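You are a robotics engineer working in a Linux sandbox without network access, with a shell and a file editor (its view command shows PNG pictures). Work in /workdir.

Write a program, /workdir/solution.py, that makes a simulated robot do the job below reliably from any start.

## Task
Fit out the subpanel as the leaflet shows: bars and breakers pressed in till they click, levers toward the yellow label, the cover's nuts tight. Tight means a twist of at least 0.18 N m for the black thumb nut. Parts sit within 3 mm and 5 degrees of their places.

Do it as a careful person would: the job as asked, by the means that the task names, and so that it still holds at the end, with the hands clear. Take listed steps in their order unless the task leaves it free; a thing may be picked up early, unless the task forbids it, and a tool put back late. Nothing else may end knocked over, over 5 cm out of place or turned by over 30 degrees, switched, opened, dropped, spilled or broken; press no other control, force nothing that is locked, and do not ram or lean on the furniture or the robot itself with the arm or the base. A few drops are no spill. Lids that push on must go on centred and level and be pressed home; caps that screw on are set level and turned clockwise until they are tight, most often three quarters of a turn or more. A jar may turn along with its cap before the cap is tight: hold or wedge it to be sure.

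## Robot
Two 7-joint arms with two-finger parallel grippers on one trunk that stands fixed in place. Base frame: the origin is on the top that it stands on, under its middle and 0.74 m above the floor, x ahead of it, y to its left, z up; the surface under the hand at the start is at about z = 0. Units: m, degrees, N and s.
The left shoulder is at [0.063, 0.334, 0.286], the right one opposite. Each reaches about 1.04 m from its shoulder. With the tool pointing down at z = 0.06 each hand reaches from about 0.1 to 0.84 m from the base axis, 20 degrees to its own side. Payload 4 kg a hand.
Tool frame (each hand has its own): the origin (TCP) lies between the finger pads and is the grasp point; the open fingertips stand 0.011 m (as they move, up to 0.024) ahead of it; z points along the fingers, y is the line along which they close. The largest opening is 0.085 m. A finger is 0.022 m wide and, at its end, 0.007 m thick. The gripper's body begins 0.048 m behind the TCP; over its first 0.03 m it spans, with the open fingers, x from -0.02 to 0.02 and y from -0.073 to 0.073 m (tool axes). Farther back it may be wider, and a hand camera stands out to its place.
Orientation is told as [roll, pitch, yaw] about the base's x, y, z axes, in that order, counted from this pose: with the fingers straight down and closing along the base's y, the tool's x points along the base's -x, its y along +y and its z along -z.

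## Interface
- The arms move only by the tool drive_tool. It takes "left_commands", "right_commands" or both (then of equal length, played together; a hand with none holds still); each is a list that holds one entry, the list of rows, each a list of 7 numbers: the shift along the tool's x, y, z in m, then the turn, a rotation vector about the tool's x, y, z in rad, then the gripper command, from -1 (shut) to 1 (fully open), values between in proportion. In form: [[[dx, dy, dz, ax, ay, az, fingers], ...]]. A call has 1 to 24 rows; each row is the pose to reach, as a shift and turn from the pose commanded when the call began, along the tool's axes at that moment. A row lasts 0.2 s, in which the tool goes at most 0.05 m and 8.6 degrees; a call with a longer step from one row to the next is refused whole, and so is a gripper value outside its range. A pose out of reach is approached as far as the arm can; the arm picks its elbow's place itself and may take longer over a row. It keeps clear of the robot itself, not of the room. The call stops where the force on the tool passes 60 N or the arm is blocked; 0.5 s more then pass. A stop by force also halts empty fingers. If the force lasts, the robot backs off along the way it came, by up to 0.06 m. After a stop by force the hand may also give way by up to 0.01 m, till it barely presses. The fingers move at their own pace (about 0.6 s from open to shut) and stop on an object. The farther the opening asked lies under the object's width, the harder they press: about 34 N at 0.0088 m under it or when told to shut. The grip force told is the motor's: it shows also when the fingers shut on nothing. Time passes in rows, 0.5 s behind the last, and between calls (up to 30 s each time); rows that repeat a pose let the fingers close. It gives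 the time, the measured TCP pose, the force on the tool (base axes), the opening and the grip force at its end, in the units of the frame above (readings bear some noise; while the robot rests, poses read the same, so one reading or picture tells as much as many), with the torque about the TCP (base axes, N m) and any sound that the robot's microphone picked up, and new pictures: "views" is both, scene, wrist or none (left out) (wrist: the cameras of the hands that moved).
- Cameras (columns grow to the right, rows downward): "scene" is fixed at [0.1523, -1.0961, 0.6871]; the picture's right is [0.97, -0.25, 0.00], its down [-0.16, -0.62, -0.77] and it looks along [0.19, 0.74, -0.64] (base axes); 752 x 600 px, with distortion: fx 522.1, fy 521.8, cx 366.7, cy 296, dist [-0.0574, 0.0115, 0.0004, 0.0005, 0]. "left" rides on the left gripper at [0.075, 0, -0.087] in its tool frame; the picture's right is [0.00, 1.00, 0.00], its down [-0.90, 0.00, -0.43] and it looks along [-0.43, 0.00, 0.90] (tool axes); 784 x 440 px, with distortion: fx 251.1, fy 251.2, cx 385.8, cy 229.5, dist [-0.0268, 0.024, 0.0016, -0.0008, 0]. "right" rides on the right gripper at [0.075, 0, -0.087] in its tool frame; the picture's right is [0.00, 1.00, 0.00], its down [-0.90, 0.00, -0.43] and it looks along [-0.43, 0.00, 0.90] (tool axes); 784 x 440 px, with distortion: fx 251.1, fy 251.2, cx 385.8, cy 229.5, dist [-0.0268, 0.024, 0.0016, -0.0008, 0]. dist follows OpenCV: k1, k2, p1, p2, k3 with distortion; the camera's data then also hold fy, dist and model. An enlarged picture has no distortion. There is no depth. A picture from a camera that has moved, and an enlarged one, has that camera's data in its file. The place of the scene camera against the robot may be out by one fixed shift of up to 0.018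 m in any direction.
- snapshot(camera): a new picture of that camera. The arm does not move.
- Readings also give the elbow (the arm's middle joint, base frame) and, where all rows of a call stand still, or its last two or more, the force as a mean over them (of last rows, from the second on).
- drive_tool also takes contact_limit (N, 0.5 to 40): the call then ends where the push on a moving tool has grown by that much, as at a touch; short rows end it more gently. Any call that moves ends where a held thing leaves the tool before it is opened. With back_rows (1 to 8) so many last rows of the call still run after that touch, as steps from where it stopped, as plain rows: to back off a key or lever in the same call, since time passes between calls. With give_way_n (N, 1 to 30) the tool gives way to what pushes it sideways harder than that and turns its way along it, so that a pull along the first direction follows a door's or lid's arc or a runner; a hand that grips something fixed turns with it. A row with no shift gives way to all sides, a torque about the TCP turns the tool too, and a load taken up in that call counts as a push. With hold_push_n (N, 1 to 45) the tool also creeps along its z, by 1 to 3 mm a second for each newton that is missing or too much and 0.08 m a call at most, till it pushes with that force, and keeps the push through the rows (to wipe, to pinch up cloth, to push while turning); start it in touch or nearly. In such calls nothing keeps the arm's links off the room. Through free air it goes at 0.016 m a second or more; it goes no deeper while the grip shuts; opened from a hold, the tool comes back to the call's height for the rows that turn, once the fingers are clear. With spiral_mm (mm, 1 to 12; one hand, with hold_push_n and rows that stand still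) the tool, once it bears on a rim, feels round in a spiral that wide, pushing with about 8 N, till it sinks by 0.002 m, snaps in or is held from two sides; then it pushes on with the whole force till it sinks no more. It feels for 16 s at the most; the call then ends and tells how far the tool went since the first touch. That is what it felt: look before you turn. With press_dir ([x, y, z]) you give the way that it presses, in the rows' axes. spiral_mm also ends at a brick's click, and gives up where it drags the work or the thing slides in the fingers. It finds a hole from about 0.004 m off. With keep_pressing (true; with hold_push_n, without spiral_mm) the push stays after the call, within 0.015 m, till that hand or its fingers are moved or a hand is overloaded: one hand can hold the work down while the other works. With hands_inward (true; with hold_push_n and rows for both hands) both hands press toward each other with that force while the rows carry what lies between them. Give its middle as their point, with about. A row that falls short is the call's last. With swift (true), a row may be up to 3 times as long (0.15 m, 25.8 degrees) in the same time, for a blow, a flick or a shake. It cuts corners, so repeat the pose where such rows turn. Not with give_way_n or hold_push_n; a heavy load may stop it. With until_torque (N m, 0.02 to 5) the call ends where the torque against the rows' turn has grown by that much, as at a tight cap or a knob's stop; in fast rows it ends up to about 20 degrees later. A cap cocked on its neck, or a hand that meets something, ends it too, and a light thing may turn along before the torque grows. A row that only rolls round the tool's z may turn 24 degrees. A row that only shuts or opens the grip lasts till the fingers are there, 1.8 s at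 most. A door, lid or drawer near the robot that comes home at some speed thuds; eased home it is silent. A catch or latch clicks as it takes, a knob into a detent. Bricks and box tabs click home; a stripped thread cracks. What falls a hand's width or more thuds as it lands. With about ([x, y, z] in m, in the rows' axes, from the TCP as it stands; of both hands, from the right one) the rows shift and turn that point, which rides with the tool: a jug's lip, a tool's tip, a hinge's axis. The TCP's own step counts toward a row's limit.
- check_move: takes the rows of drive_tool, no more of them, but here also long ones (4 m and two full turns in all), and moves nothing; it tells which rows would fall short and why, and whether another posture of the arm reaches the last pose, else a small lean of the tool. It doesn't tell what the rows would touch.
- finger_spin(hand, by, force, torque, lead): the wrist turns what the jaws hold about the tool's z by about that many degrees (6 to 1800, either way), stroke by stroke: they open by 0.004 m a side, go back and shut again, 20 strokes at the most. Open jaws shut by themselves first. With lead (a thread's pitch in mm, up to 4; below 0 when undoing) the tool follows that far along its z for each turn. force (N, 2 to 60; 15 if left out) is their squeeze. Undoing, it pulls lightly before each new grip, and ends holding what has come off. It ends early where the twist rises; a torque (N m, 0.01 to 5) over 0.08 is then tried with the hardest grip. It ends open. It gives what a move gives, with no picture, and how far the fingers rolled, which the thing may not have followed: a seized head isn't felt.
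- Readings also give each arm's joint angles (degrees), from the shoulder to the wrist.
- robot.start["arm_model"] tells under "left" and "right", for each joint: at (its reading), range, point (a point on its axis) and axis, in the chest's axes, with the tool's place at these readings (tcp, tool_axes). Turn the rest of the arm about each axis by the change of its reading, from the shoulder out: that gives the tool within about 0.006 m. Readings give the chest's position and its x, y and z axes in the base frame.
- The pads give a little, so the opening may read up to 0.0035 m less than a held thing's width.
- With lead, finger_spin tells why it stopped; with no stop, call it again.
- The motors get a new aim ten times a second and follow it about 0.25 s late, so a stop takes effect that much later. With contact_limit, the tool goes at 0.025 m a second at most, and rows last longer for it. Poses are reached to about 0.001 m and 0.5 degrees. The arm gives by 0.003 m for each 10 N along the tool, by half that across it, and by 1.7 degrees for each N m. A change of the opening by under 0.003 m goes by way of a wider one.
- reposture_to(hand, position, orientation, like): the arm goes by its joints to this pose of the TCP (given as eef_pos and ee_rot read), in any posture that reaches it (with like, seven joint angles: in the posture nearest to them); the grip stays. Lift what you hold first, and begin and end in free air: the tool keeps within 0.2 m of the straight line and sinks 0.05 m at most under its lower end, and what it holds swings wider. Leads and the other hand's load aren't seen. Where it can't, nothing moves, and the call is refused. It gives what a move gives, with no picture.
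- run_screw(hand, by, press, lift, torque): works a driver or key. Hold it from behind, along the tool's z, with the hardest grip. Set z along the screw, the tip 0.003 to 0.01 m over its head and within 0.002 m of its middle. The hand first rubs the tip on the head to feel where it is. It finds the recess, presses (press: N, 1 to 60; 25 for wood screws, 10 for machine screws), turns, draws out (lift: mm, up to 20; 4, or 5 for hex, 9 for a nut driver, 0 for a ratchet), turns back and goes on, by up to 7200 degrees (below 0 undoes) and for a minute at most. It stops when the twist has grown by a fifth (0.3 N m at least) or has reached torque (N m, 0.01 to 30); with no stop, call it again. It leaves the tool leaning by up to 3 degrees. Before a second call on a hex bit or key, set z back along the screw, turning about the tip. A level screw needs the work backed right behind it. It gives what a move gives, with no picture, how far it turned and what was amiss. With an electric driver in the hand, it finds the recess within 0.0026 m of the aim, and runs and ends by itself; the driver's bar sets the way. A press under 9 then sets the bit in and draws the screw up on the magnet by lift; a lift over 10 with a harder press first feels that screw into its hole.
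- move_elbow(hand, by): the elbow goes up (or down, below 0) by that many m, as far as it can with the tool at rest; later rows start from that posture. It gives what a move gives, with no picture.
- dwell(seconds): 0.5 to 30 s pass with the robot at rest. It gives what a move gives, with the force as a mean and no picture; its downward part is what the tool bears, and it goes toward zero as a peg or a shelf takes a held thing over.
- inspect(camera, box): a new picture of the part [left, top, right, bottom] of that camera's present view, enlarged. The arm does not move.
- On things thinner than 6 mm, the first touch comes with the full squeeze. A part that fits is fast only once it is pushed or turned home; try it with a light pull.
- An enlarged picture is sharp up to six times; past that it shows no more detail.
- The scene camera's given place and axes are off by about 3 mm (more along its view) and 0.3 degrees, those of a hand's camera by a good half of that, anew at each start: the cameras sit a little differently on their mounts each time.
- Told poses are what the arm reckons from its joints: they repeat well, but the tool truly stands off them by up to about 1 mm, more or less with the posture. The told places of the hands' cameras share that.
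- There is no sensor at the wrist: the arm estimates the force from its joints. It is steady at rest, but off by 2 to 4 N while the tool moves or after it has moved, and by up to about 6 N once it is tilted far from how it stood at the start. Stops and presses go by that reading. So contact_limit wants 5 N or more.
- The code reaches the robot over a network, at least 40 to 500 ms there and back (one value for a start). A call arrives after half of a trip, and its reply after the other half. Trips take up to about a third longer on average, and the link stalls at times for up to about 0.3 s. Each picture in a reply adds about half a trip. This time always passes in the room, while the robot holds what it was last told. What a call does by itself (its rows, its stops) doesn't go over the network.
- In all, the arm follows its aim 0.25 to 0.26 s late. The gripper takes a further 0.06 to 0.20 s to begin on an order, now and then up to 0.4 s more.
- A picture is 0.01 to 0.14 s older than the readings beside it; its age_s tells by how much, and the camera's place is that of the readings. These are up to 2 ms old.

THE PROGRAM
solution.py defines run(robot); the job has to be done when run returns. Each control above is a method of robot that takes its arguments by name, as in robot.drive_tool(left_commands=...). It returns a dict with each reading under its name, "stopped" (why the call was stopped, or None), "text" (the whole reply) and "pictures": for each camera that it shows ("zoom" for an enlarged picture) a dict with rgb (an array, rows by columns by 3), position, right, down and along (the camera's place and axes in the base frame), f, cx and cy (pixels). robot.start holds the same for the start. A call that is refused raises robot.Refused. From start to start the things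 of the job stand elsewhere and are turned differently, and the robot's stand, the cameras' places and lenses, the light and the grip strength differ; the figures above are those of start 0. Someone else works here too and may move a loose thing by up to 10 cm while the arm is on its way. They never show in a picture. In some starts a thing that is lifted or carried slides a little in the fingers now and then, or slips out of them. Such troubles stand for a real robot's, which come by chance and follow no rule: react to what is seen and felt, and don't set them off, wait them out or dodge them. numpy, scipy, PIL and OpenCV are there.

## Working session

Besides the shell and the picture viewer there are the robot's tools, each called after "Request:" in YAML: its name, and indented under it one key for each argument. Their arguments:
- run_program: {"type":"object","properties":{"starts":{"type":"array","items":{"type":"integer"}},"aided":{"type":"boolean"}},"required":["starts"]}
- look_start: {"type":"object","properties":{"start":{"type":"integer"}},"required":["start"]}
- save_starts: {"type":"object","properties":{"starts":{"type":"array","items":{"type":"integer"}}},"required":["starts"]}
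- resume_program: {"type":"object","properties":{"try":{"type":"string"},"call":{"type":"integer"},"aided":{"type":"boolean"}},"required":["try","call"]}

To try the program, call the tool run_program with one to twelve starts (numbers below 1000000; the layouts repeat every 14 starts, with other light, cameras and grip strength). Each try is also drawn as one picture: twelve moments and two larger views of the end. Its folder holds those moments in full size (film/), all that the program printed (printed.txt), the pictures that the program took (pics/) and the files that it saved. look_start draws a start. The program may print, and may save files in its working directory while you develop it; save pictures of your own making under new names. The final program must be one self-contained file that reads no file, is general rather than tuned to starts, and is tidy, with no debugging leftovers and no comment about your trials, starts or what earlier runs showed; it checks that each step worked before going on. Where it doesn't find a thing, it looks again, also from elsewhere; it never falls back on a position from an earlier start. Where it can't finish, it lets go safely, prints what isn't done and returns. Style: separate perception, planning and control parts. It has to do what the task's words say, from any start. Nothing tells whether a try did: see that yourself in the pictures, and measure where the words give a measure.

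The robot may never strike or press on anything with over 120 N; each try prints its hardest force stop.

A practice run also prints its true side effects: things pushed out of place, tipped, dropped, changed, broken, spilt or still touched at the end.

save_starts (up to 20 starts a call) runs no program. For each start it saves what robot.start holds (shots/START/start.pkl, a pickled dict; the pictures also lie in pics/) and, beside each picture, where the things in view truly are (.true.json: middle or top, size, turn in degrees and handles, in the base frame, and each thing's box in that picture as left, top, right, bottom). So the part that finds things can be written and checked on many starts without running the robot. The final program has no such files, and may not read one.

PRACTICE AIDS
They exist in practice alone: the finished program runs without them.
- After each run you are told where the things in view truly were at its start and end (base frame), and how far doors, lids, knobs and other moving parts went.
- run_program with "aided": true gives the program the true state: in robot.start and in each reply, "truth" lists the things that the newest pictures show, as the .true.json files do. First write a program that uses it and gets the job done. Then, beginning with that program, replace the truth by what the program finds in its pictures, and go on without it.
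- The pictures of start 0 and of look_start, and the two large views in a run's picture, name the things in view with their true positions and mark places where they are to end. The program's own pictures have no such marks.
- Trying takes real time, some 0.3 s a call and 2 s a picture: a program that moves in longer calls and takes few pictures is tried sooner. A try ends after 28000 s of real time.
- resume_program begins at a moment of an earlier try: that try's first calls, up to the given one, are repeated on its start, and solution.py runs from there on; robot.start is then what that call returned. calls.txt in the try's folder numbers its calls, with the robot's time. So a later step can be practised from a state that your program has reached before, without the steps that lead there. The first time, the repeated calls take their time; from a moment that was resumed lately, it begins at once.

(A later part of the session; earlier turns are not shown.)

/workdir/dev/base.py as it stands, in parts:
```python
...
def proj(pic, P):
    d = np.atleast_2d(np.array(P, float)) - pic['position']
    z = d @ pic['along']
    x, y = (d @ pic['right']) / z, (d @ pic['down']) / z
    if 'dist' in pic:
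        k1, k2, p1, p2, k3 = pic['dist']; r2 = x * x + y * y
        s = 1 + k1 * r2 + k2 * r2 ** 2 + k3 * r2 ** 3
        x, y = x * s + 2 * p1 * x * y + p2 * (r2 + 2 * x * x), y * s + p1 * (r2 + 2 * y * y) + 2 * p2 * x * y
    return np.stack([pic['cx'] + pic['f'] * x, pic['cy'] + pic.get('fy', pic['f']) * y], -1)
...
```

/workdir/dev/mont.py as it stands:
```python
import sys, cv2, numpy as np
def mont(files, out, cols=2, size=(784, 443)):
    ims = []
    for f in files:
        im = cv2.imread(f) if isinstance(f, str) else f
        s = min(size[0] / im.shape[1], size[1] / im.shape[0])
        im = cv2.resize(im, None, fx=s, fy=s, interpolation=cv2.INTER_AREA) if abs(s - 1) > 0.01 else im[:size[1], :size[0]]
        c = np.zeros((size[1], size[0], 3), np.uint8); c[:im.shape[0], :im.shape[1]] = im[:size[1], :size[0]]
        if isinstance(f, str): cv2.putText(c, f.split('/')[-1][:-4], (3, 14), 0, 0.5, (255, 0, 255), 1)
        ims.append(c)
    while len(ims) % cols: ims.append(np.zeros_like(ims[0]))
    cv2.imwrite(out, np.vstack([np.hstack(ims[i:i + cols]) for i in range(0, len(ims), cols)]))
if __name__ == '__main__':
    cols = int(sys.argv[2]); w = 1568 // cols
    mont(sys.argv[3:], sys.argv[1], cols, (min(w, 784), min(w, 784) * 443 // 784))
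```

View /tmp/a.png

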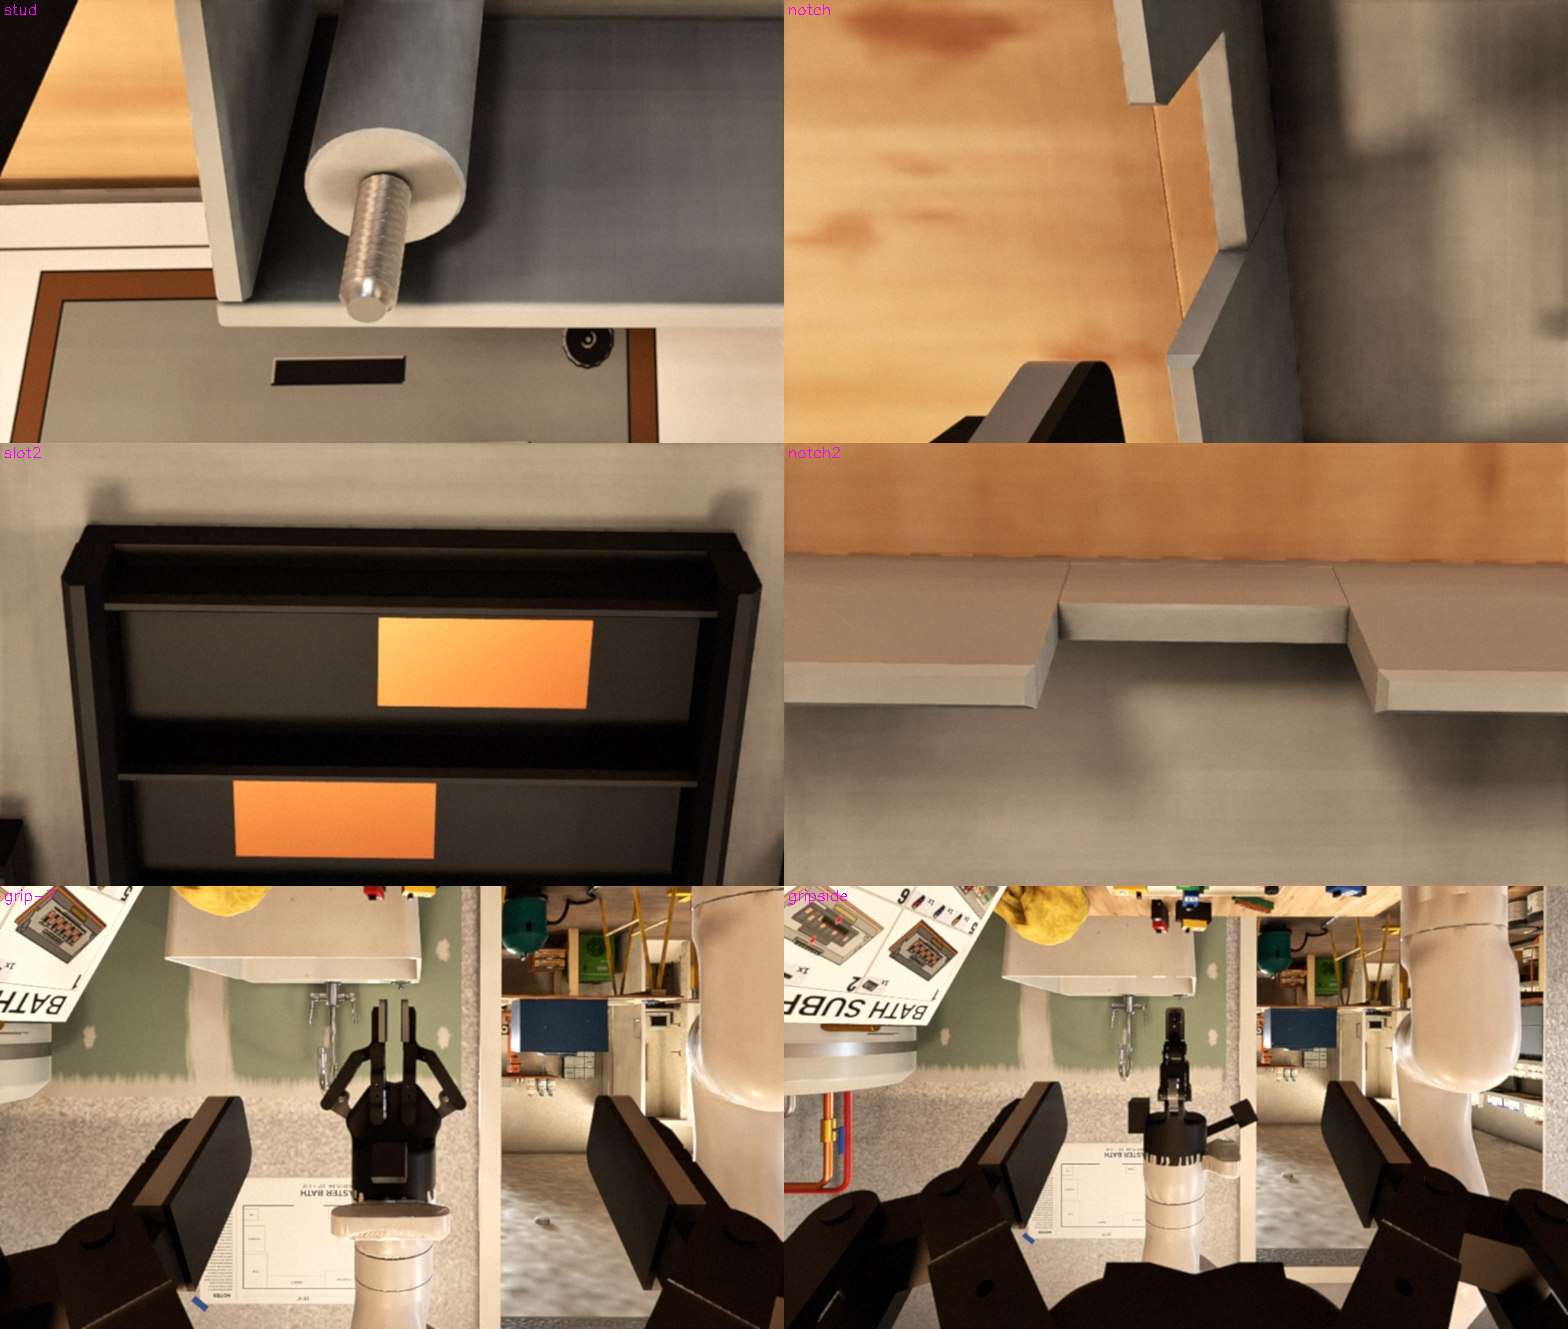

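```bash
cd /workdir/runs/005_start3; rm /tmp/a.png; python3 -c "
import sys; sys.path.insert(0,'/workdir/dev')
from base import *
out=[]
for n in ['grip10','grip2','grip-7','gripside']:
    pic=pickle.load(open(n+'.pkl','rb'))
    s=2.2
    xs=(np.arange(390)-195)/s; zs=(620-np.arange(620))/s-40
    X,Z=np.meshgrid(xs,zs)
    P=np.stack([0.35+X/1000,np.full_like(X,0.3795-(0.011 if n!='gripside' else 0)),0.27+Z/1000],-1).reshape(-1,3)
    uv=proj(pic,P).reshape(620,390,2).astype(np.float32)
    im=cv2.remap(pic['rgb'][...,::-1],uv[...,0],uv[...,1],cv2.INTER_CUBIC)
    im=(255*(im/255.)**0.6).astype(np.uint8)
    for z in range(-40,240,20):
        v=int(620-(z+40)*s); cv2.line(im,(0,v),(390,v),(255,0,255),1); cv2.putText(im,str(z),(0,v-2),0,0.4,(255,0,0),1)
    for x in range(-80,81,20):
        u=int(195+x*s); cv2.line(im,(u,0),(u,620),(0,200,0),1); cv2.putText(im,str(x),(u,12),0,0.35,(255,0,0),1)
    out.append(im)
cv2.imwrite('/tmp/a.png',np.hstack(out))
"
```

```text
(no output)
```

View /tmp/a.png

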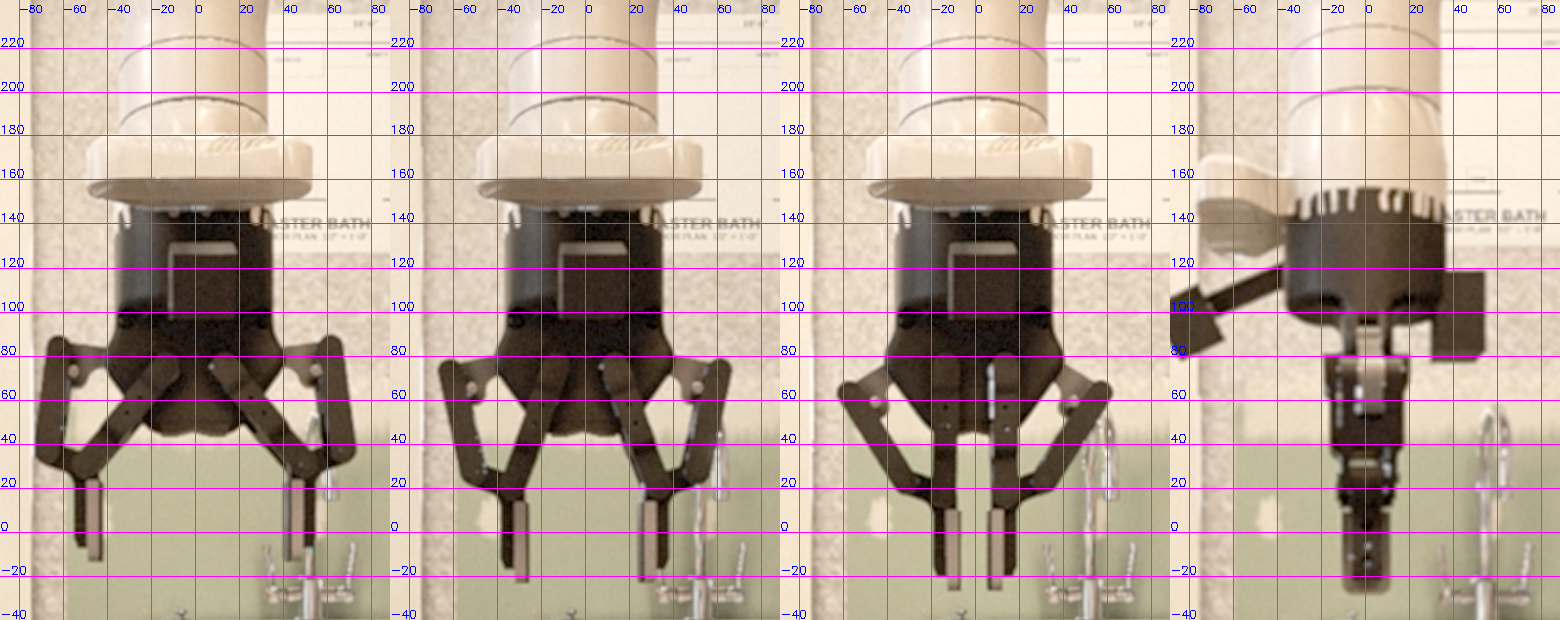

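```bash
mkdir -p /workdir/src; cd /workdir; cat > src/00_head.py <<'EOF'
"""Fit out the subpanel: bars, breakers, grommets, cover and thumb nuts, in the leaflet's order.

The file has five parts: geometry and the models of the things, perception, planning, control, and the job itself.
Poses are 4 x 4 matrices in the base frame, lengths are in metres (the models' tables are in millimetres).
"""
import itertools
import math

import cv2
import numpy as np
from scipy.spatial.transform import Rotation

MM = 0.001
UP = np.array([0.0, 0.0, 1.0])
TOOL_DOWN = np.diag([-1.0, 1.0, -1.0])


class Trouble(Exception):
    """A step did not work out."""


# ======================================================================================================================
# Geometry
# ======================================================================================================================

def frame(position=(0, 0, 0), axes=None):
    pose = np.eye(4)
    pose[:3, 3] = position
    if axes is not None:
        pose[:3, :3] = axes
    return pose


def shift(x=0.0, y=0.0, z=0.0):
    return frame((x, y, z))


def rotation(vector):
    return cv2.Rodrigues(np.asarray(vector, float))[0]


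def rotation_vector(axes):
    return Rotation.from_matrix(axes).as_rotvec()


def turn(axis, degrees):
    return frame(axes=rotation(np.eye(3)['xyz'.index(axis)] * math.radians(degrees)))


def standing(x, y, z, yaw):
    return shift(x, y, z) @ turn('z', yaw)


def inverse(pose):
    axes = pose[:3, :3].T
    return frame(-axes @ pose[:3, 3], axes)


def carry(pose, points):
    return np.asarray(points) @ pose[:3, :3].T + pose[:3, 3]


def nudged(pose, twist):
    """The pose moved by (x, y, z) and turned by a rotation vector, both in its own axes."""
    return pose @ frame(twist[:3], rotation(twist[3:]))


def yaw_of(pose):
    return math.degrees(math.atan2(pose[1, 0], pose[0, 0]))


def tilt_of(pose):
    return math.degrees(math.acos(np.clip(pose[2, 2], -1, 1)))


def distance(a, b):
    return float(np.linalg.norm(a[:3, 3] - b[:3, 3]))


def angle_between(a, b):
    return math.degrees(np.linalg.norm(rotation_vector(a[:3, :3].T @ b[:3, :3])))


def unit(vectors):
    return vectors / np.maximum(np.linalg.norm(vectors, axis=-1, keepdims=True), 1e-12)


def blend(a, b, share):
    spin = rotation_vector(a[:3, :3].T @ b[:3, :3])
    return frame(a[:3, 3] + share * (b[:3, 3] - a[:3, 3]), a[:3, :3] @ rotation(share * spin))

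EOF
cat > src/10_shape.py <<'EOF'

# ======================================================================================================================
# Models of the things
# ======================================================================================================================

COLOURS = {
    'table': (215, 160, 100), 'hand': (30, 27, 24), 'black': (40, 38, 35), 'grey': (125, 118, 108),
    'rim': (195, 182, 168), 'plate': (210, 198, 185), 'board': (190, 120, 60), 'copper': (245, 150, 65),
    'red': (195, 35, 28), 'yellow': (235, 180, 35), 'blue': (45, 90, 180), 'green': (50, 145, 55),
    'white': (238, 230, 212), 'steel': (205, 195, 182), 'brass': (225, 175, 60), 'rust': (190, 95, 35)}
MATERIALS = list(COLOURS)
PALETTE = np.array(list(COLOURS.values()), float)
TABLE, HAND = MATERIALS.index('table'), MATERIALS.index('hand')


def box(material, x, y, z):
    """A box; each side is a (from, to) pair or a width about the middle, in millimetres."""
    spans = [sorted(s) if np.ndim(s) else (-s / 2, s / 2) for s in (x, y, z)]
    return MATERIALS.index(material), False, np.array(spans, float).T * MM


def drum(material, x, y, diameter, z):
    """An upright cylinder."""
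    r = diameter / 2
    return MATERIALS.index(material), True, np.array([(x - r, x + r), (y - r, y + r), z], float).T * MM


class Shape:
    """A rigid thing made of boxes and upright cylinders, with points spread along its edges."""

    def __init__(self, solids, spacing=3.0, counts=None):
        self.material = np.array([s[0] for s in solids])
        self.round = np.array([s[1] for s in solids])
        self.low, self.high = (np.array([s[2][i] for s in solids]) for i in (0, 1))
        self.middle = (self.low.min(0) + self.high.max(0)) / 2
        self.size = self.high.max(0) - self.low.min(0)
        self.radius = np.linalg.norm(self.size) / 2
        self.counts = counts if counts is not None else np.maximum(np.round((self.high - self.low) / (spacing * MM)), 1).astype(int)
        points, tangents = [], []
        for low, high, is_round, count in zip(self.low, self.high, self.round, self.counts):
            if is_round:
                angle = np.linspace(0, 2 * np.pi, max(10, 3 * count[0]), endpoint=False)
                ring = np.stack([np.cos(angle), np.sin(angle), 0 * angle], 1)
                for z in (low[2], high[2]):
                    points.append(np.r_[(low + high)[:2] / 2, z] + ring * (high - low)[0] / 2)
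                    tangents.append(np.cross(UP, ring))
                continue
            for axis, a, b in itertools.product(range(3), (low, high), (low, high)):
                edge = np.empty((count[axis], 3))
                edge[:, axis] = low[axis] + (high - low)[axis] * (np.arange(count[axis]) + 0.5) / count[axis]
                edge[:, (axis + 1) % 3], edge[:, (axis + 2) % 3] = a[(axis + 1) % 3], b[(axis + 2) % 3]
                if (high - low)[axis] > 1.5 * MM:
                    points.append(edge)
                    tangents.append(np.tile(np.eye(3)[axis], (count[axis], 1)))
        self.points, self.tangents = np.vstack(points), np.vstack(tangents)

    def edges(self, eye):
        """Edge points and their directions, with the cylinders' outlines as seen from the eye."""
        points, tangents = [self.points], [self.tangents]
        for low, high, count in zip(self.low[self.round], self.high[self.round], self.counts[self.round]):
            centre, radius = (low + high)[:2] / 2, (high - low)[0] / 2
            away = eye[:2] - centre
            spread = math.acos(min(1.0, radius / max(np.linalg.norm(away), 1e-9)))
            z = low[2] + (high - low)[2] * (np.arange(count[2]) + 0.5) / count[2]
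            for angle in math.atan2(away[1], away[0]) + np.array([-spread, spread]):
                x, y = centre + radius * np.array([math.cos(angle), math.sin(angle)])
                points.append(np.stack([x + 0 * z, y + 0 * z, z], 1))
                tangents.append(np.tile(UP, (len(z), 1)))
        return np.vstack(points), np.vstack(tangents)

    def cast(self, eye, rays):
        """For unit rays from the eye: how far each goes before it meets the shape, and the material there."""
        depth, material = np.full(len(rays), np.inf), np.full(len(rays), TABLE)
        to_middle = self.middle - eye
        close = np.flatnonzero(np.linalg.norm(np.cross(rays, to_middle), axis=1) < self.radius)
        if not len(close):
            return depth, material
        rays = np.where(np.abs(rays[close]) < 1e-9, 1e-9, rays[close])
        enter, leave = -np.inf, np.inf
        for axis in range(3):
            a = (self.low[:, axis] - eye[axis])[None] / rays[:, axis, None]
            b = (self.high[:, axis] - eye[axis])[None] / rays[:, axis, None]
            enter, leave = np.maximum(enter, np.minimum(a, b)), np.minimum(leave, np.maximum(a, b))
        if self.round.any():
            offset = eye[:2] - (self.low + self.high)[self.round, :2] / 2
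            radius = (self.high - self.low)[self.round, 0] / 2
            a, b = (rays[:, :2] ** 2).sum(1)[:, None], rays[:, :2] @ offset.T
            square = b * b - a * ((offset ** 2).sum(1) - radius ** 2)
            root = np.sqrt(np.maximum(square, 0))
            enter[:, self.round] = np.where(square > 0, np.maximum(enter[:, self.round], (-b - root) / a), np.inf)
            leave[:, self.round] = np.minimum(leave[:, self.round], (-b + root) / a)
        enter = np.where((enter < leave) & (enter > 0), enter, np.inf)
        first = enter.argmin(1)
        depth[close] = enter[np.arange(len(rays)), first]
        material[close] = np.where(np.isfinite(depth[close]), self.material[first], TABLE)
        return depth, material

    def gap(self, points):
        """Distance from each point to the shape; below zero inside."""
        off = np.abs(points[:, None] - (self.low + self.high) / 2)
        half = (self.high - self.low) / 2
        over = off - half
        radial = np.linalg.norm(off[:, self.round, :2], axis=2) - half[self.round, 0]
        over[:, self.round, 0], over[:, self.round, 1] = radial, np.minimum(radial, 0)
        return (np.linalg.norm(np.maximum(over, 0), axis=2) + np.minimum(over.max(2), 0)).min(1)

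EOF
cat > src/20_fit.py <<'EOF'

# ======================================================================================================================
# Perception: pictures, and models fitted to their edges
# ======================================================================================================================

class Picture:
    """One camera picture. `fix` corrects the told camera pose; `hand` is the gripper that hides a part of the view."""

    def __init__(self, data, fix=None, hand=()):
        self.rgb = np.asarray(data['rgb'])
        self.smooth = cv2.GaussianBlur(self.rgb, (0, 0), 0.7)
        axes = np.array([data['right'], data['down'], data['along']], float).T
        self.told = frame(data['position'], Rotation.from_matrix(axes).as_matrix())
        self.focal = np.array([data['f'], data.get('fy', data['f'])], float)
        self.centre = np.array([data['cx'], data['cy']], float)
        self.lens = np.array(data.get('dist', np.zeros(5)), float)
        self.size = np.array(self.rgb.shape[1::-1])
        self.fix = np.zeros(6) if fix is None else fix
        self.hand = list(hand)

    @property
    def pose(self):
        return nudged(self.told, self.fix)

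    @property
    def eye(self):
        return self.pose[:3, 3]

    def project(self, points, pose=None):
        local = carry(inverse(self.pose if pose is None else pose), points)
        flat = local[..., :2] / np.maximum(local[..., 2:], 1e-3)
        if self.lens.any():
            k1, k2, p1, p2, k3 = self.lens
            x, y = flat[..., 0], flat[..., 1]
            r2 = np.minimum(x * x + y * y, 9.0)
            gain = 1 + r2 * (k1 + r2 * (k2 + r2 * k3))
            flat = np.stack([x * gain + 2 * p1 * x * y + p2 * (r2 + 2 * x * x),
                             y * gain + p1 * (r2 + 2 * y * y) + 2 * p2 * x * y], -1)
        return self.centre + self.focal * flat

    def rays(self, pixels):
        flat = (np.asarray(pixels, float).reshape(-1, 1, 2) - self.centre) / self.focal
        if self.lens.any():
            flat = cv2.undistortPoints(flat, np.eye(3), self.lens)
        return unit(np.c_[flat[:, 0], np.ones(len(flat))]) @ self.pose[:3, :3].T

    def on_level(self, pixels, z):
        """Where the pixels' rays meet the level z."""
        rays = self.rays(pixels)
        return self.eye + rays * ((z - self.eye[2]) / np.minimum(rays[:, 2], -1e-3))[:, None]

    def holds(self, pixels, border=2):
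        return ((pixels > border) & (pixels < self.size - 1 - border)).all(-1)

    def sample(self, pixels):
        pixels = pixels.astype(np.float32)
        return cv2.remap(self.smooth, pixels[..., 0], pixels[..., 1], cv2.INTER_LINEAR,
                         borderMode=cv2.BORDER_REPLICATE).astype(np.float32)


def cast(bodies, eye, rays):
    """The depth and material that each ray meets first among (shape, pose) pairs."""
    depth, material = np.full(len(rays), np.inf), np.full(len(rays), TABLE)
    for shape, pose in bodies:
        found, kind = shape.cast(carry(inverse(pose), eye), rays @ pose[:3, :3])
        material, depth = np.where(found < depth, kind, material), np.minimum(found, depth)
    return depth, material


class Outline:
    """The edge points of a posed shape that a picture should show, each with the change of colour across it."""

    LEAST_CONTRAST = 45

    def __init__(self, picture, shape, pose, others=()):
        self.picture, eye = picture, picture.eye
        local, tangents = shape.edges(carry(inverse(pose), eye))
        index = np.flatnonzero(picture.holds(picture.project(carry(pose, local)), 3))
        points = carry(pose, local[index])
        reach = np.linalg.norm(points - eye, axis=1)
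        rays = unit(points - eye)
        bodies = [(shape, pose), *others, *picture.hand]
        seen = cast(bodies, eye, rays)[0] > reach - 0.4 * MM
        across = np.cross(rays, tangents[index] @ pose[:3, :3].T)
        seen &= np.linalg.norm(across, axis=1) > 0.25
        index, points, reach, rays, across = index[seen], points[seen], reach[seen], rays[seen], unit(across[seen])
        steps = np.array([-2.2, -0.3, 0.3, 2.2])[:, None, None] / picture.focal[0]
        sides = cast(bodies, eye, unit(rays + steps * across).reshape(-1, 3))[1].reshape(4, -1)
        change = PALETTE[sides[2]] - PALETTE[sides[1]]
        keep = (sides[0] == sides[1]) & (sides[2] == sides[3]) & (sides != HAND).all(0)
        keep &= np.linalg.norm(change, axis=1) > self.LEAST_CONTRAST
        self.index, self.sides, self.change = index[keep], sides[1:3, keep], unit(change[keep])
        self.local, points = local[self.index], points[keep]
        self.pixels = picture.project(points)
        self.along = unit(picture.project(points + 1e-4 * tangents[self.index] @ pose[:3, :3].T) - self.pixels)
        aside = (picture.project(points + 1e-4 * across[keep]) - self.pixels) / 1e-4
        normal = self.along[:, ::-1] * (1, -1)
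        self.normal = normal * np.sign((normal * aside).sum(1))[:, None]
        self.scale = float(np.median(np.abs((normal * aside).sum(1)))) if len(points) else 1.0

    def __len__(self):
        return len(self.local)

    def profiles(self, reach):
        """How steeply the colour changes in the expected way, at offsets (pixels) across each edge point."""
        step = max(0.5, reach / 30)
        offsets = np.arange(-math.ceil(reach / step) - 2, math.ceil(reach / step) + 3) * step
        line = self.pixels[:, None] + offsets[:, None] * self.normal[:, None]
        colour = sum(self.picture.sample(line + k * self.along[:, None]) for k in (-1.5, 0, 1.5)) / 3
        level = (colour * self.change[:, None]).sum(2)
        span = 2 if step < 0.8 else 1
        slope = level[:, 2 + span:level.shape[1] - 2 + span] - level[:, 2 - span:-2 - span]
        return offsets[2:-2], slope

    def strength(self, slope):
        """Slopes as shares from 0 to 1, high only at the steepest place around."""
        around = cv2.dilate(slope.astype(np.float32), np.ones((1, 9), np.uint8))
        return np.clip(slope / np.maximum(around, 1e-3), 0, 1) ** 3 * np.clip((slope - 3) / 22, 0, 1)

    def match(self, reach):
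        """The offset of the best edge within reach of each point, and a weight for it."""
        offsets, slope = self.profiles(reach)
        peaks = np.zeros_like(slope)
        peaks[:, 1:-1] = np.where((slope[:, 1:-1] >= slope[:, :-2]) & (slope[:, 1:-1] > slope[:, 2:]), slope[:, 1:-1], 0)
        best = np.clip((np.sqrt(np.maximum(peaks, 0)) * np.exp(-0.5 * (offsets / reach) ** 2)).argmax(1), 1, len(offsets) - 2)
        rows = np.arange(len(best))
        a, b, c = slope[rows, best - 1], slope[rows, best], slope[rows, best + 1]
        fine = np.clip((c - a) / np.maximum(2 * (2 * b - a - c), 1e-6), -0.5, 0.5)
        return offsets[best] + fine * (offsets[1] - offsets[0]), np.clip((peaks[rows, best] - 4) / 25, 0, 1)

    def offsets(self, pose, camera=None):
        """How far (pixels) the edge points move across their edges with another pose of the thing or the camera."""
        return ((self.picture.project(carry(pose, self.local), camera) - self.pixels) * self.normal).sum(1)


class Fit:
    """A pose with the evidence for it: the share of expected edges that were found, their number, the pose's spread."""

    def __init__(self, pose, score=0.0, count=0, spread=None):
        self.pose, self.score, self.count = pose, score, count
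        self.spread = np.full(6, np.inf) if spread is None else spread


def vote(pictures, shape, pose, grid, others=()):
    """The best of the poses nudged(pose, twist) for the twists in grid, by the edges that each would explain."""
    total, count = np.zeros(len(grid)), 0
    for picture in pictures:
        outline = Outline(picture, shape, pose, others)
        if len(outline) < 5:
            continue
        slopes = np.stack([outline.offsets(nudged(pose, 1e-4 * e)) for e in np.eye(6)], 1) / 1e-4
        thin = max(1, len(outline) // 300)
        moved = slopes[::thin] @ grid.T
        offsets, slope = outline.profiles(min(np.abs(moved).max() + 2, 150))
        step = offsets[1] - offsets[0]
        blur = max(1, round(0.9 * MM * outline.scale / step))
        strength = cv2.dilate(outline.strength(slope)[::thin], np.ones((1, blur), np.uint8))
        strength = cv2.GaussianBlur(strength, (0, 0), sigmaX=0.5 * blur + 0.3, sigmaY=0.01)
        cells = np.clip(np.round((moved - offsets[0]) / step), 0, len(offsets) - 1).astype(np.int32)
        total += np.take_along_axis(strength, cells, 1).sum(0) * thin
        count += len(outline)
    return Fit(nudged(pose, grid[total.argmax()]), total.max() / (count + 10), count)


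def twists(**ranges):
    """A grid of twists; each of x, y, z (mm) and rx, ry, rz (degrees) is given as (reach, step)."""
    axes = []
    for name, size in zip(('x', 'y', 'z', 'rx', 'ry', 'rz'), [MM] * 3 + [math.pi / 180] * 3):
        reach, step = ranges.get(name, (0, 1))
        axes.append(np.arange(-int(reach / step), int(reach / step) + 1) * step * size)
    return np.stack(np.meshgrid(*axes), -1).reshape(-1, 6)


def spreads(x, y, z, rx, ry, rz):
    return np.r_[np.array([x, y, z]) * MM, np.radians([rx, ry, rz])]


def refine(pictures, shape, pose, spread, others=(), prior=None, reaches=(2.5, 1.5, 0.8, 0.6), camera_spread=None):
    """Draw the pose onto the pictures' edges. `spread` tells how far it may stray from `prior`, in its own axes.

    With `camera_spread`, the correction that the pictures share is fitted too.
    """
    prior = pose if prior is None else prior
    step = inverse(prior) @ pose
    state = np.r_[step[:3, 3], rotation_vector(step[:3, :3])]
    if camera_spread is not None:
        state, spread = np.r_[state, pictures[0].fix], np.r_[spread, camera_spread]
    score, count, normal = 0.0, 0, np.diag(spread ** -2.0)
    for reach in reaches:
        outlines = [o for o in (Outline(p, shape, nudged(prior, state[:6]), others) for p in pictures) if len(o) >= 5]
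        if not outlines:
            return Fit(pose)

        def moved(s):
            return np.concatenate([o.offsets(nudged(prior, s[:6]), nudged(o.picture.told, s[6:]) if len(s) > 6 else None)
                                   for o in outlines])

        slopes = np.stack([moved(state + 1e-5 * e) for e in np.eye(len(state))], 1) / 1e-5
        reach_px = [max(2.0, reach * MM * o.scale) for o in outlines]
        found, weight = (np.concatenate(v) for v in zip(*[o.match(r) for o, r in zip(outlines, reach_px)]))
        width = np.concatenate([np.full(len(o), r) for o, r in zip(outlines, reach_px)])
        noise = np.concatenate([np.full(len(o), 1.0 + 0.3 * MM * o.scale) for o in outlines])
        change = np.zeros(len(state))
        for narrow in (1.0, 0.6, 0.4, 0.4):
            error = found - slopes @ change
            w = weight / (1 + (error / (narrow * width)) ** 2) ** 2 / noise ** 2
            normal = slopes.T @ (w[:, None] * slopes) + np.diag(spread ** -2.0)
            change = np.linalg.solve(normal, slopes.T @ (w * found) - state / spread ** 2)
        state = state + change
        if camera_spread is not None:
            pictures[0].fix[:] = state[6:]
        hit = np.abs(found - slopes @ change) < noise
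        score, count = float((np.minimum(1.5 * weight, 1) * hit).sum() / (len(hit) + 5)), len(hit)
    return Fit(nudged(prior, state[:6]), score, count, np.sqrt(np.diag(np.linalg.inv(normal)))[:6])

EOF
cat > dev/dims.py <<'EOF'
import sys, pickle
src = ''.join(open('/workdir/src/%s.py' % n).read() for n in ['00_head', '10_shape', '20_fit'])
exec(src)
from scipy.optimize import least_squares
def load(p, fix=None): return Picture(pickle.load(open('/workdir/runs/' + p + '.pkl', 'rb')), fix)
def draw(pic, shape, pose, others=(), gamma=1.0):
    im = (255 * (pic.rgb[..., ::-1] / 255.) ** gamma).astype(np.uint8).copy()
    o = Outline(pic, shape, pose, others)
    for p in o.pixels: cv2.circle(im, tuple(np.round(p * 8).astype(int)), 8, (0, 255, 0), -1, cv2.LINE_AA, 3)
    return im
def fitdims(make, d, free, groups, fix, reaches=(3, 2, 1, 0.7, 0.5), fitfix=False):
    """groups: list of [pics, pose]"""
    for reach in reaches:
        sh = make(d)
        data = []
        for gi, (pics, pose) in enumerate(groups):
            for p in pics:
                o = Outline(p, sh, pose)
                if len(o) < 5: continue
                f, w = o.match(max(2, reach * MM * o.scale)); data.append((gi, o, f, w))
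        def res(v):
            dd = dict(d); dd.update({k: d[k] + v[i] for i, k in enumerate(free)})
            s = make(dd, sh.counts); out = []
            for gi, o, f, w in data:
                t = v[len(free) + 6 + 3 * gi:][:3]
                P = nudged(groups[gi][1], [t[0] * MM, t[1] * MM, 0, 0, 0, t[2] / 100])
                loc = s.edges(carry(inverse(P), o.picture.eye))[0][o.index]
                cam = nudged(o.picture.told, fix + v[len(free):][:6] * np.r_[[MM] * 3, [0.01] * 3] * fitfix)
                out.append(np.sqrt(w) * (((o.picture.project(carry(P, loc), cam) - o.pixels) * o.normal).sum(1) - f) / (o.scale * MM))
            return np.r_[np.concatenate(out), v * 0.01]
        r = least_squares(res, np.zeros(len(free) + 6 + 3 * len(groups)), loss='cauchy', f_scale=reach / 3, diff_step=None, x_scale=1.0, max_nfev=12)
        v = r.x
        for i, k in enumerate(free): d[k] += v[i]
        fix += v[len(free):][:6] * np.r_[[MM] * 3, [0.01] * 3] * fitfix
        for gi, g in enumerate(groups):
            t = v[len(free) + 6 + 3 * gi:][:3]; g[1] = nudged(g[1], [t[0] * MM, t[1] * MM, 0, 0, 0, t[2] / 100])
    print({k: round(float(d[k]), 2) for k in free}, 'med', np.median(np.abs(r.fun)).round(3), 'fix', (fix[:3] * 1000).round(2), np.degrees(fix[3:]).round(3))
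    for g in groups: print('  pose', (g[1][:3, 3] * 1000).round(1), round(yaw_of(g[1]), 2))
def housing(d, counts=None):
    s = [box('board', 340, 224, (0, d['bz'])), box('grey', d['L'] - 1, d['W'] - 1, (5, d['fz']))]
    L, W, t, top = d['L'] / 2, d['W'] / 2, d['t'], d['top']
    for k in (-1, 1):
        for mat, z, zn in (('grey', (d['bz'], top - 0.3), (d['bz'], d['nz'] - 0.3)), ('rim', (top - 0.3, top), (d['nz'] - 0.3, d['nz']))):
            s.append(box(mat, 2 * L, (k * W, k * (W - t)), z))
            for j in (-1, 1): s.append(box(mat, (k * L, k * (L - t)), (j * d['nw'] / 2, j * (W - t)), z))
            s.append(box(mat, (k * L, k * (L - t)), d['nw'], zn))
        s += [drum('grey', k * d['sx'], k * d['sy'], d['pd'], (10, top - 0.3)), drum('rim', k * d['sx'], k * d['sy'], d['pd'], (top - 0.3, top)), drum('steel', k * d['sx'], k * d['sy'], 6, (top, 87))]
        s.append(box('black', d['rl'], (k * d['ri'], k * d['ro']), (d['fz'] - 1, d['rz'])))
        s.append(box('black', d['hl'], (k * (d['hy'] - d['hw'] / 2), k * (d['hy'] + d['hw'] / 2)), (d['fz'] - 1, d['hz'])))
    s.append(box('black', d['rl'], 2 * d['ri'], (d['fz'] - 1, d['cz'] - 0.2)))
    for i in range(9):
        x = (i - 4) * d['p']; s.append(box('black', (x - 1.2, x + 1.2), 2 * d['ri'], (d['fz'], d['dz'])))
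    for i in range(8):
        x = (i - 3.5) * d['p']; y = d['cy'] * (1 if i % 2 == 0 else -1)
        s.append(box('copper', (x - d['cw'] / 2, x + d['cw'] / 2), (y - d['cl'] / 2, y + d['cl'] / 2), (d['cz'] - 0.2, d['cz'])))
    return Shape(s, 4, counts)
if __name__ == '__main__':
    from mont import mont
    fix = np.zeros(6)
    pics = [load('005_start3/H%d' % i, fix) for i in range(6)] + [load('005_start3/' + n, fix) for n in ['stud', 'notch', 'slot', 'slot2', 'notch2']]
    d = dict(bz=12, fz=15, L=310, W=194, t=4, top=68, nz=38, nw=32, sx=133, sy=74, pd=20, rl=211, ri=38, ro=42, rz=30, hl=116, hy=66, hw=20, hz=24, cz=19, p=26, dz=29, cy=10, cw=14, cl=30)
    g = [[pics, standing(0.346, 0.22, 0, -91)]]
    fitdims(housing, d, ['top', 'cz', 'p'], g, fix, (4, 3, 2), True)
    fitdims(housing, d, [k for k in d if k not in ('ri',)], g, fix, (3, 2, 1.2, 0.8, 0.6), True)
    pickle.dump((d, fix, g[0][1]), open('/tmp/hd.pkl', 'wb'))
    mont([draw(pics[i], housing(d), g[0][1]) for i in (0, 1, 6, 7, 8, 9)], '/tmp/a.png')
EOF
cd dev; time python3 dims.py
```

```text
{'top': 63.6, 'cz': 21.9, 'p': 25.4} med 0.193 fix [ 0.05 -1.94  4.15] [-0.173 -0.001  0.102]
  pose [345.5 220.8   0. ] -90.64
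{'bz': 18.54, 'fz': -7.97, 'L': 310.17, 'W': 194.16, 't': 3.95, 'top': 66.22, 'nz': 39.59, 'nw': 31.0, 'sx': 134.28, 'sy': 74.1, 'pd': 18.28, 'rl': 211.49, 'ro': 43.18, 'rz': 33.41, 'hl': 117.27, 'hy': 66.04, 'hw': 21.36, 'hz': 28.83, 'cz': 24.66, 'p': 25.43, 'dz': 31.08, 'cy': 9.99, 'cw': 14.17, 'cl': 28.75} med 0.099 fix [ 0.02 -0.82  1.42] [-0.195  0.005  0.107]
  pose [345.5 220.9   0. ] -90.64
real	0m18.600s
user	0m24.163s
sys	0m0.512s
```

View /tmp/a.png

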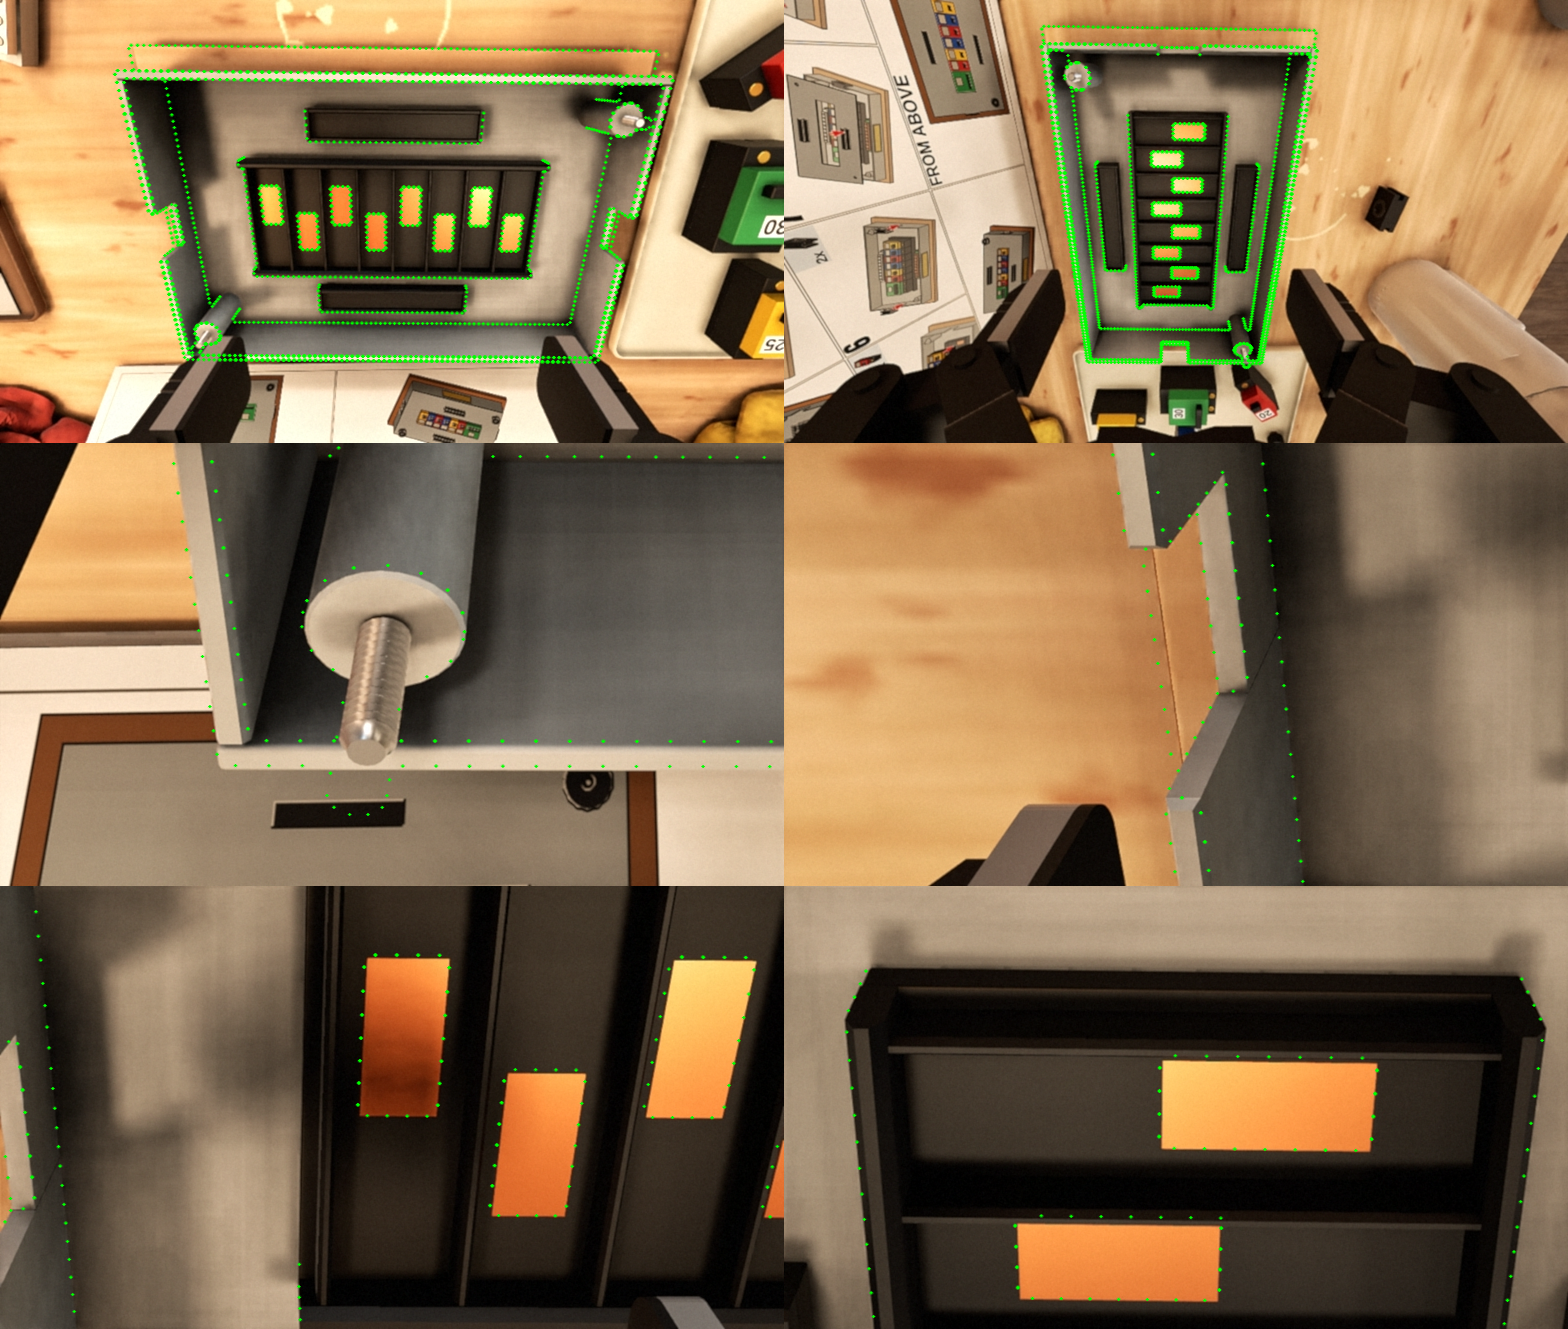

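```bash
cd /workdir/dev; cat > dims2.py <<'EOF'
from dims import *
from mont import mont
d, fix, HP = pickle.load(open('/tmp/hd.pkl', 'rb'))
def cover(d, counts=None):
    s = []
    L, W, a, b = 155, 97, d['wl'] / 2, d['ww'] / 2
    for k in (-1, 1):
        s += [box('plate', 2 * L, (k * b, k * W), (0, d['t'])), box('plate', (k * a, k * L), 2 * b, (0, d['t'])),
              box('black', d['hl'], (k * (d['hy'] - d['hw'] / 2), k * (d['hy'] + d['hw'] / 2)), (d['t'], 21)),
              drum('black', k * d['sx'], k * d['sy'], d['hd'], (d['t'] - .1, d['t'] + 0.05))]
    return Shape(s, 4, counts)
dc = dict(wl=204, ww=51, t=3, hl=68, hy=60, hw=10, sx=134, sy=74, hd=7)
g = [[[load('004_start3/c%d' % i, fix) for i in range(3)], standing(0.287, -0.211, 0.004, 2)]]
fitdims(cover, dc, [], g, fix, (3, 2))
fitdims(cover, dc, [k for k in dc if k != 't'], g, fix, (2, 1.5, 1, 0.7), True)
ims = [draw(g[0][0][2], cover(dc), g[0][1])]
def bar(d, counts=None, a='white', b='steel'):
    s = [box(a, 110, 14, (0, d['h'])), box(b, d['l'], d['w'], (d['h'], d['h2']))]
    if a == 'green': s += [drum('steel', (i - 3.5) * d['p'], 0, d['d'], (d['h2'], 24)) for i in range(8)]
    return Shape(s, 2, counts)
fl = np.zeros(6)
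db = dict(h=14, l=100, w=9, h2=22.5, p=12, d=6)
g = [[[load('004_start3/gb1', fl)], standing(0.206, 0.703, 0, 143)]]
gb = lambda d, c=None: bar(d, c, 'green', 'rust')
fitdims(gb, db, [], g, fl, (2, 1))
fitdims(gb, db, list(db), g, fl, (1.5, 1, 0.7))
ims.append(draw(g[0][0][0], gb(db), g[0][1]))
def breaker(d, counts=None, col='blue', w=25):
    e = w - 25
    s = [box('black', d['fw'] + e, d['fl'], (0, d['fh'])), box('black', d['w'] + e, 75, (d['fh'], d['h'])), box(col, d['cw'] + e, d['cl'], (d['h'], d['ch'])),
         box('white', d['lw'], (d['l0'], d['l1']), (d['ch'], d['ch'] + 0.1)), box('black', d['vw'] + (d['vd'] if e else 0), (d['v0'], d['v1']), (d['ch'], 65))]
    s += [drum('brass', x, d['sy'], d['sd'], (d['h'], d['h'] + 0.5)) for x in ((-12.7, 12.7) if e else (0,))]
    return Shape(s, 2, counts)
dk = dict(fw=22.4, fl=74.6, fh=10, w=24.8, h=44, cw=24.8, cl=49, ch=58, lw=19, l0=4.5, l1=19.5, vw=10, vd=28, v0=-16, v1=-9, sy=-31, sd=7)
g = [[[load('004_start3/' + n, fl) for n in ('b0',)], standing(0.333, 0.555, 0.004, 176)]]
fitdims(breaker, dk, [], g, fl, (3, 2, 1))
fitdims(breaker, dk, ['h', 'cl', 'ch', 'lw', 'l0', 'l1', 'vw', 'v0', 'v1', 'sy', 'sd', 'cw', 'w'], g, fl, (1.5, 1, 0.7))
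ims.append(draw(g[0][0][0], breaker(dk), g[0][1]))
ims.append(draw(load('004_start3/b1', fl), breaker(dk), g[0][1], gamma=0.6))
g = [[[load('004_start3/' + n, fl) for n in ('g0',)], standing(0.33, 0.478, 0.004, -90)]]
db2 = lambda d, c=None: breaker(d, c, 'green', 50.4)
fitdims(db2, dk, [], g, fl, (3, 2, 1))
fitdims(db2, dk, ['h', 'cl', 'ch', 'lw', 'l0', 'l1', 'vd', 'v0', 'v1', 'sy', 'sd', 'cw', 'w'], g, fl, (1.5, 1, 0.7))
def grom(d, counts=None):
    s = [box('black', (k * d['g'] / 2, k * d['t'] / 2), d['l'], (0, d['h'])) for k in (-1, 1)] + [box('black', d['g'], d['cl'], (3, d['h']))]
    return Shape(s, 1.5, counts)
dg = dict(g=5, t=15, l=40, h=30, cl=30)
g = [[[load('004_start3/' + n, fl) for n in ('m0', 'm1')], standing(0.043, 0.603, 0, -112)]]
fitdims(grom, dg, [], g, fl, (3, 2, 1))
fitdims(grom, dg, list(dg), g, fl, (1.5, 1, 0.7))
ims.append(draw(g[0][0][1], grom(dg), g[0][1], gamma=0.6))
def nut(d, counts=None):
    return Shape([drum('black', 0, 0, d['d'], (d['z'], d['h'])), drum('brass', 0, 0, d['cd'], (0, d['z']))], 1.5, counts)
dn = dict(d=26.5, z=7, h=21, cd=12)
g = [[[load('004_start3/' + n, fl) for n in ('n0', 'n1', 'n2')], standing(0.189, 0.609, 0.004, 0)]]
fitdims(nut, dn, [], g, fl, (3, 2, 1))
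fitdims(nut, dn, list(dn), g, fl, (1.5, 1, 0.7))
ims.append(draw(g[0][0][2], nut(dn), g[0][1], gamma=0.6))
mont(ims, '/tmp/a.png')
EOF
python3 dims2.py
```

```text
{} med 0.173 fix [ 0.02 -0.82  1.42] [-0.195  0.005  0.107]
  pose [ 286.3 -211.3    4. ] 1.71
{'wl': 207.01, 'ww': 52.52, 'hl': 68.87, 'hy': 60.91, 'hw': 10.91, 'sx': 133.92, 'sy': 73.9, 'hd': 7.63} med 0.09 fix [ 0.75  1.62 -3.04] [-0.174 -0.121  0.142]
  pose [ 286.3 -210.9    4. ] 1.59
{} med 0.256 fix [0. 0. 0.] [0. 0. 0.]
  pose [206.1 704.2   0. ] 142.61
{'h': 14.54, 'l': 98.28, 'w': 8.35, 'h2': 23.25, 'p': 12.09, 'd': 5.58} med 0.046 fix [0. 0. 0.] [0. 0. 0.]
  pose [206.1 704.    0. ] 142.61
{} med 0.126 fix [0. 0. 0.] [0. 0. 0.]
  pose [332.7 556.    4. ] 175.53
{'h': 38.45, 'cl': 50.25, 'ch': 53.88, 'lw': 19.28, 'l0': 4.49, 'l1': 19.74, 'vw': 12.2, 'v0': -16.7, 'v1': -9.63, 'sy': -31.62, 'sd': 7.18, 'cw': 24.02, 'w': 24.29} med 0.048 fix [0. 0. 0.] [0. 0. 0.]
  pose [333.9 556.    4. ] 175.89
{} med 0.117 fix [0. 0. 0.] [0. 0. 0.]
  pose [331.  478.5   4. ] -89.85
{'h': 38.8, 'cl': 49.66, 'ch': 54.2, 'lw': 19.23, 'l0': 4.52, 'l1': 19.77, 'vd': 25.77, 'v0': -16.78, 'v1': -9.94, 'sy': -31.41, 'sd': 7.16, 'cw': 24.26, 'w': 24.34} med 0.029 fix [0. 0. 0.] [0. 0. 0.]
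  pose [330.9 478.6   4. ] -89.87
{} med 0.137 fix [0. 0. 0.] [0. 0. 0.]
  pose [ 43.4 602.6   0. ] -111.93
{'g': 5.59, 't': 14.64, 'l': 40.15, 'h': 30.85, 'cl': 29.22} med 0.024 fix [0. 0. 0.] [0. 0. 0.]
  pose [ 43.5 602.7   0. ] -111.93
{} med 0.108 fix [0. 0. 0.] [0. 0. 0.]
  pose [189.1 609.8   4. ] -34.62
{'d': 26.63, 'z': 7.26, 'h': 20.52, 'cd': 12.0} med 0.082 fix [0. 0. 0.] [0. 0. 0.]
  pose [189.1 609.8   4. ] -62.68
```

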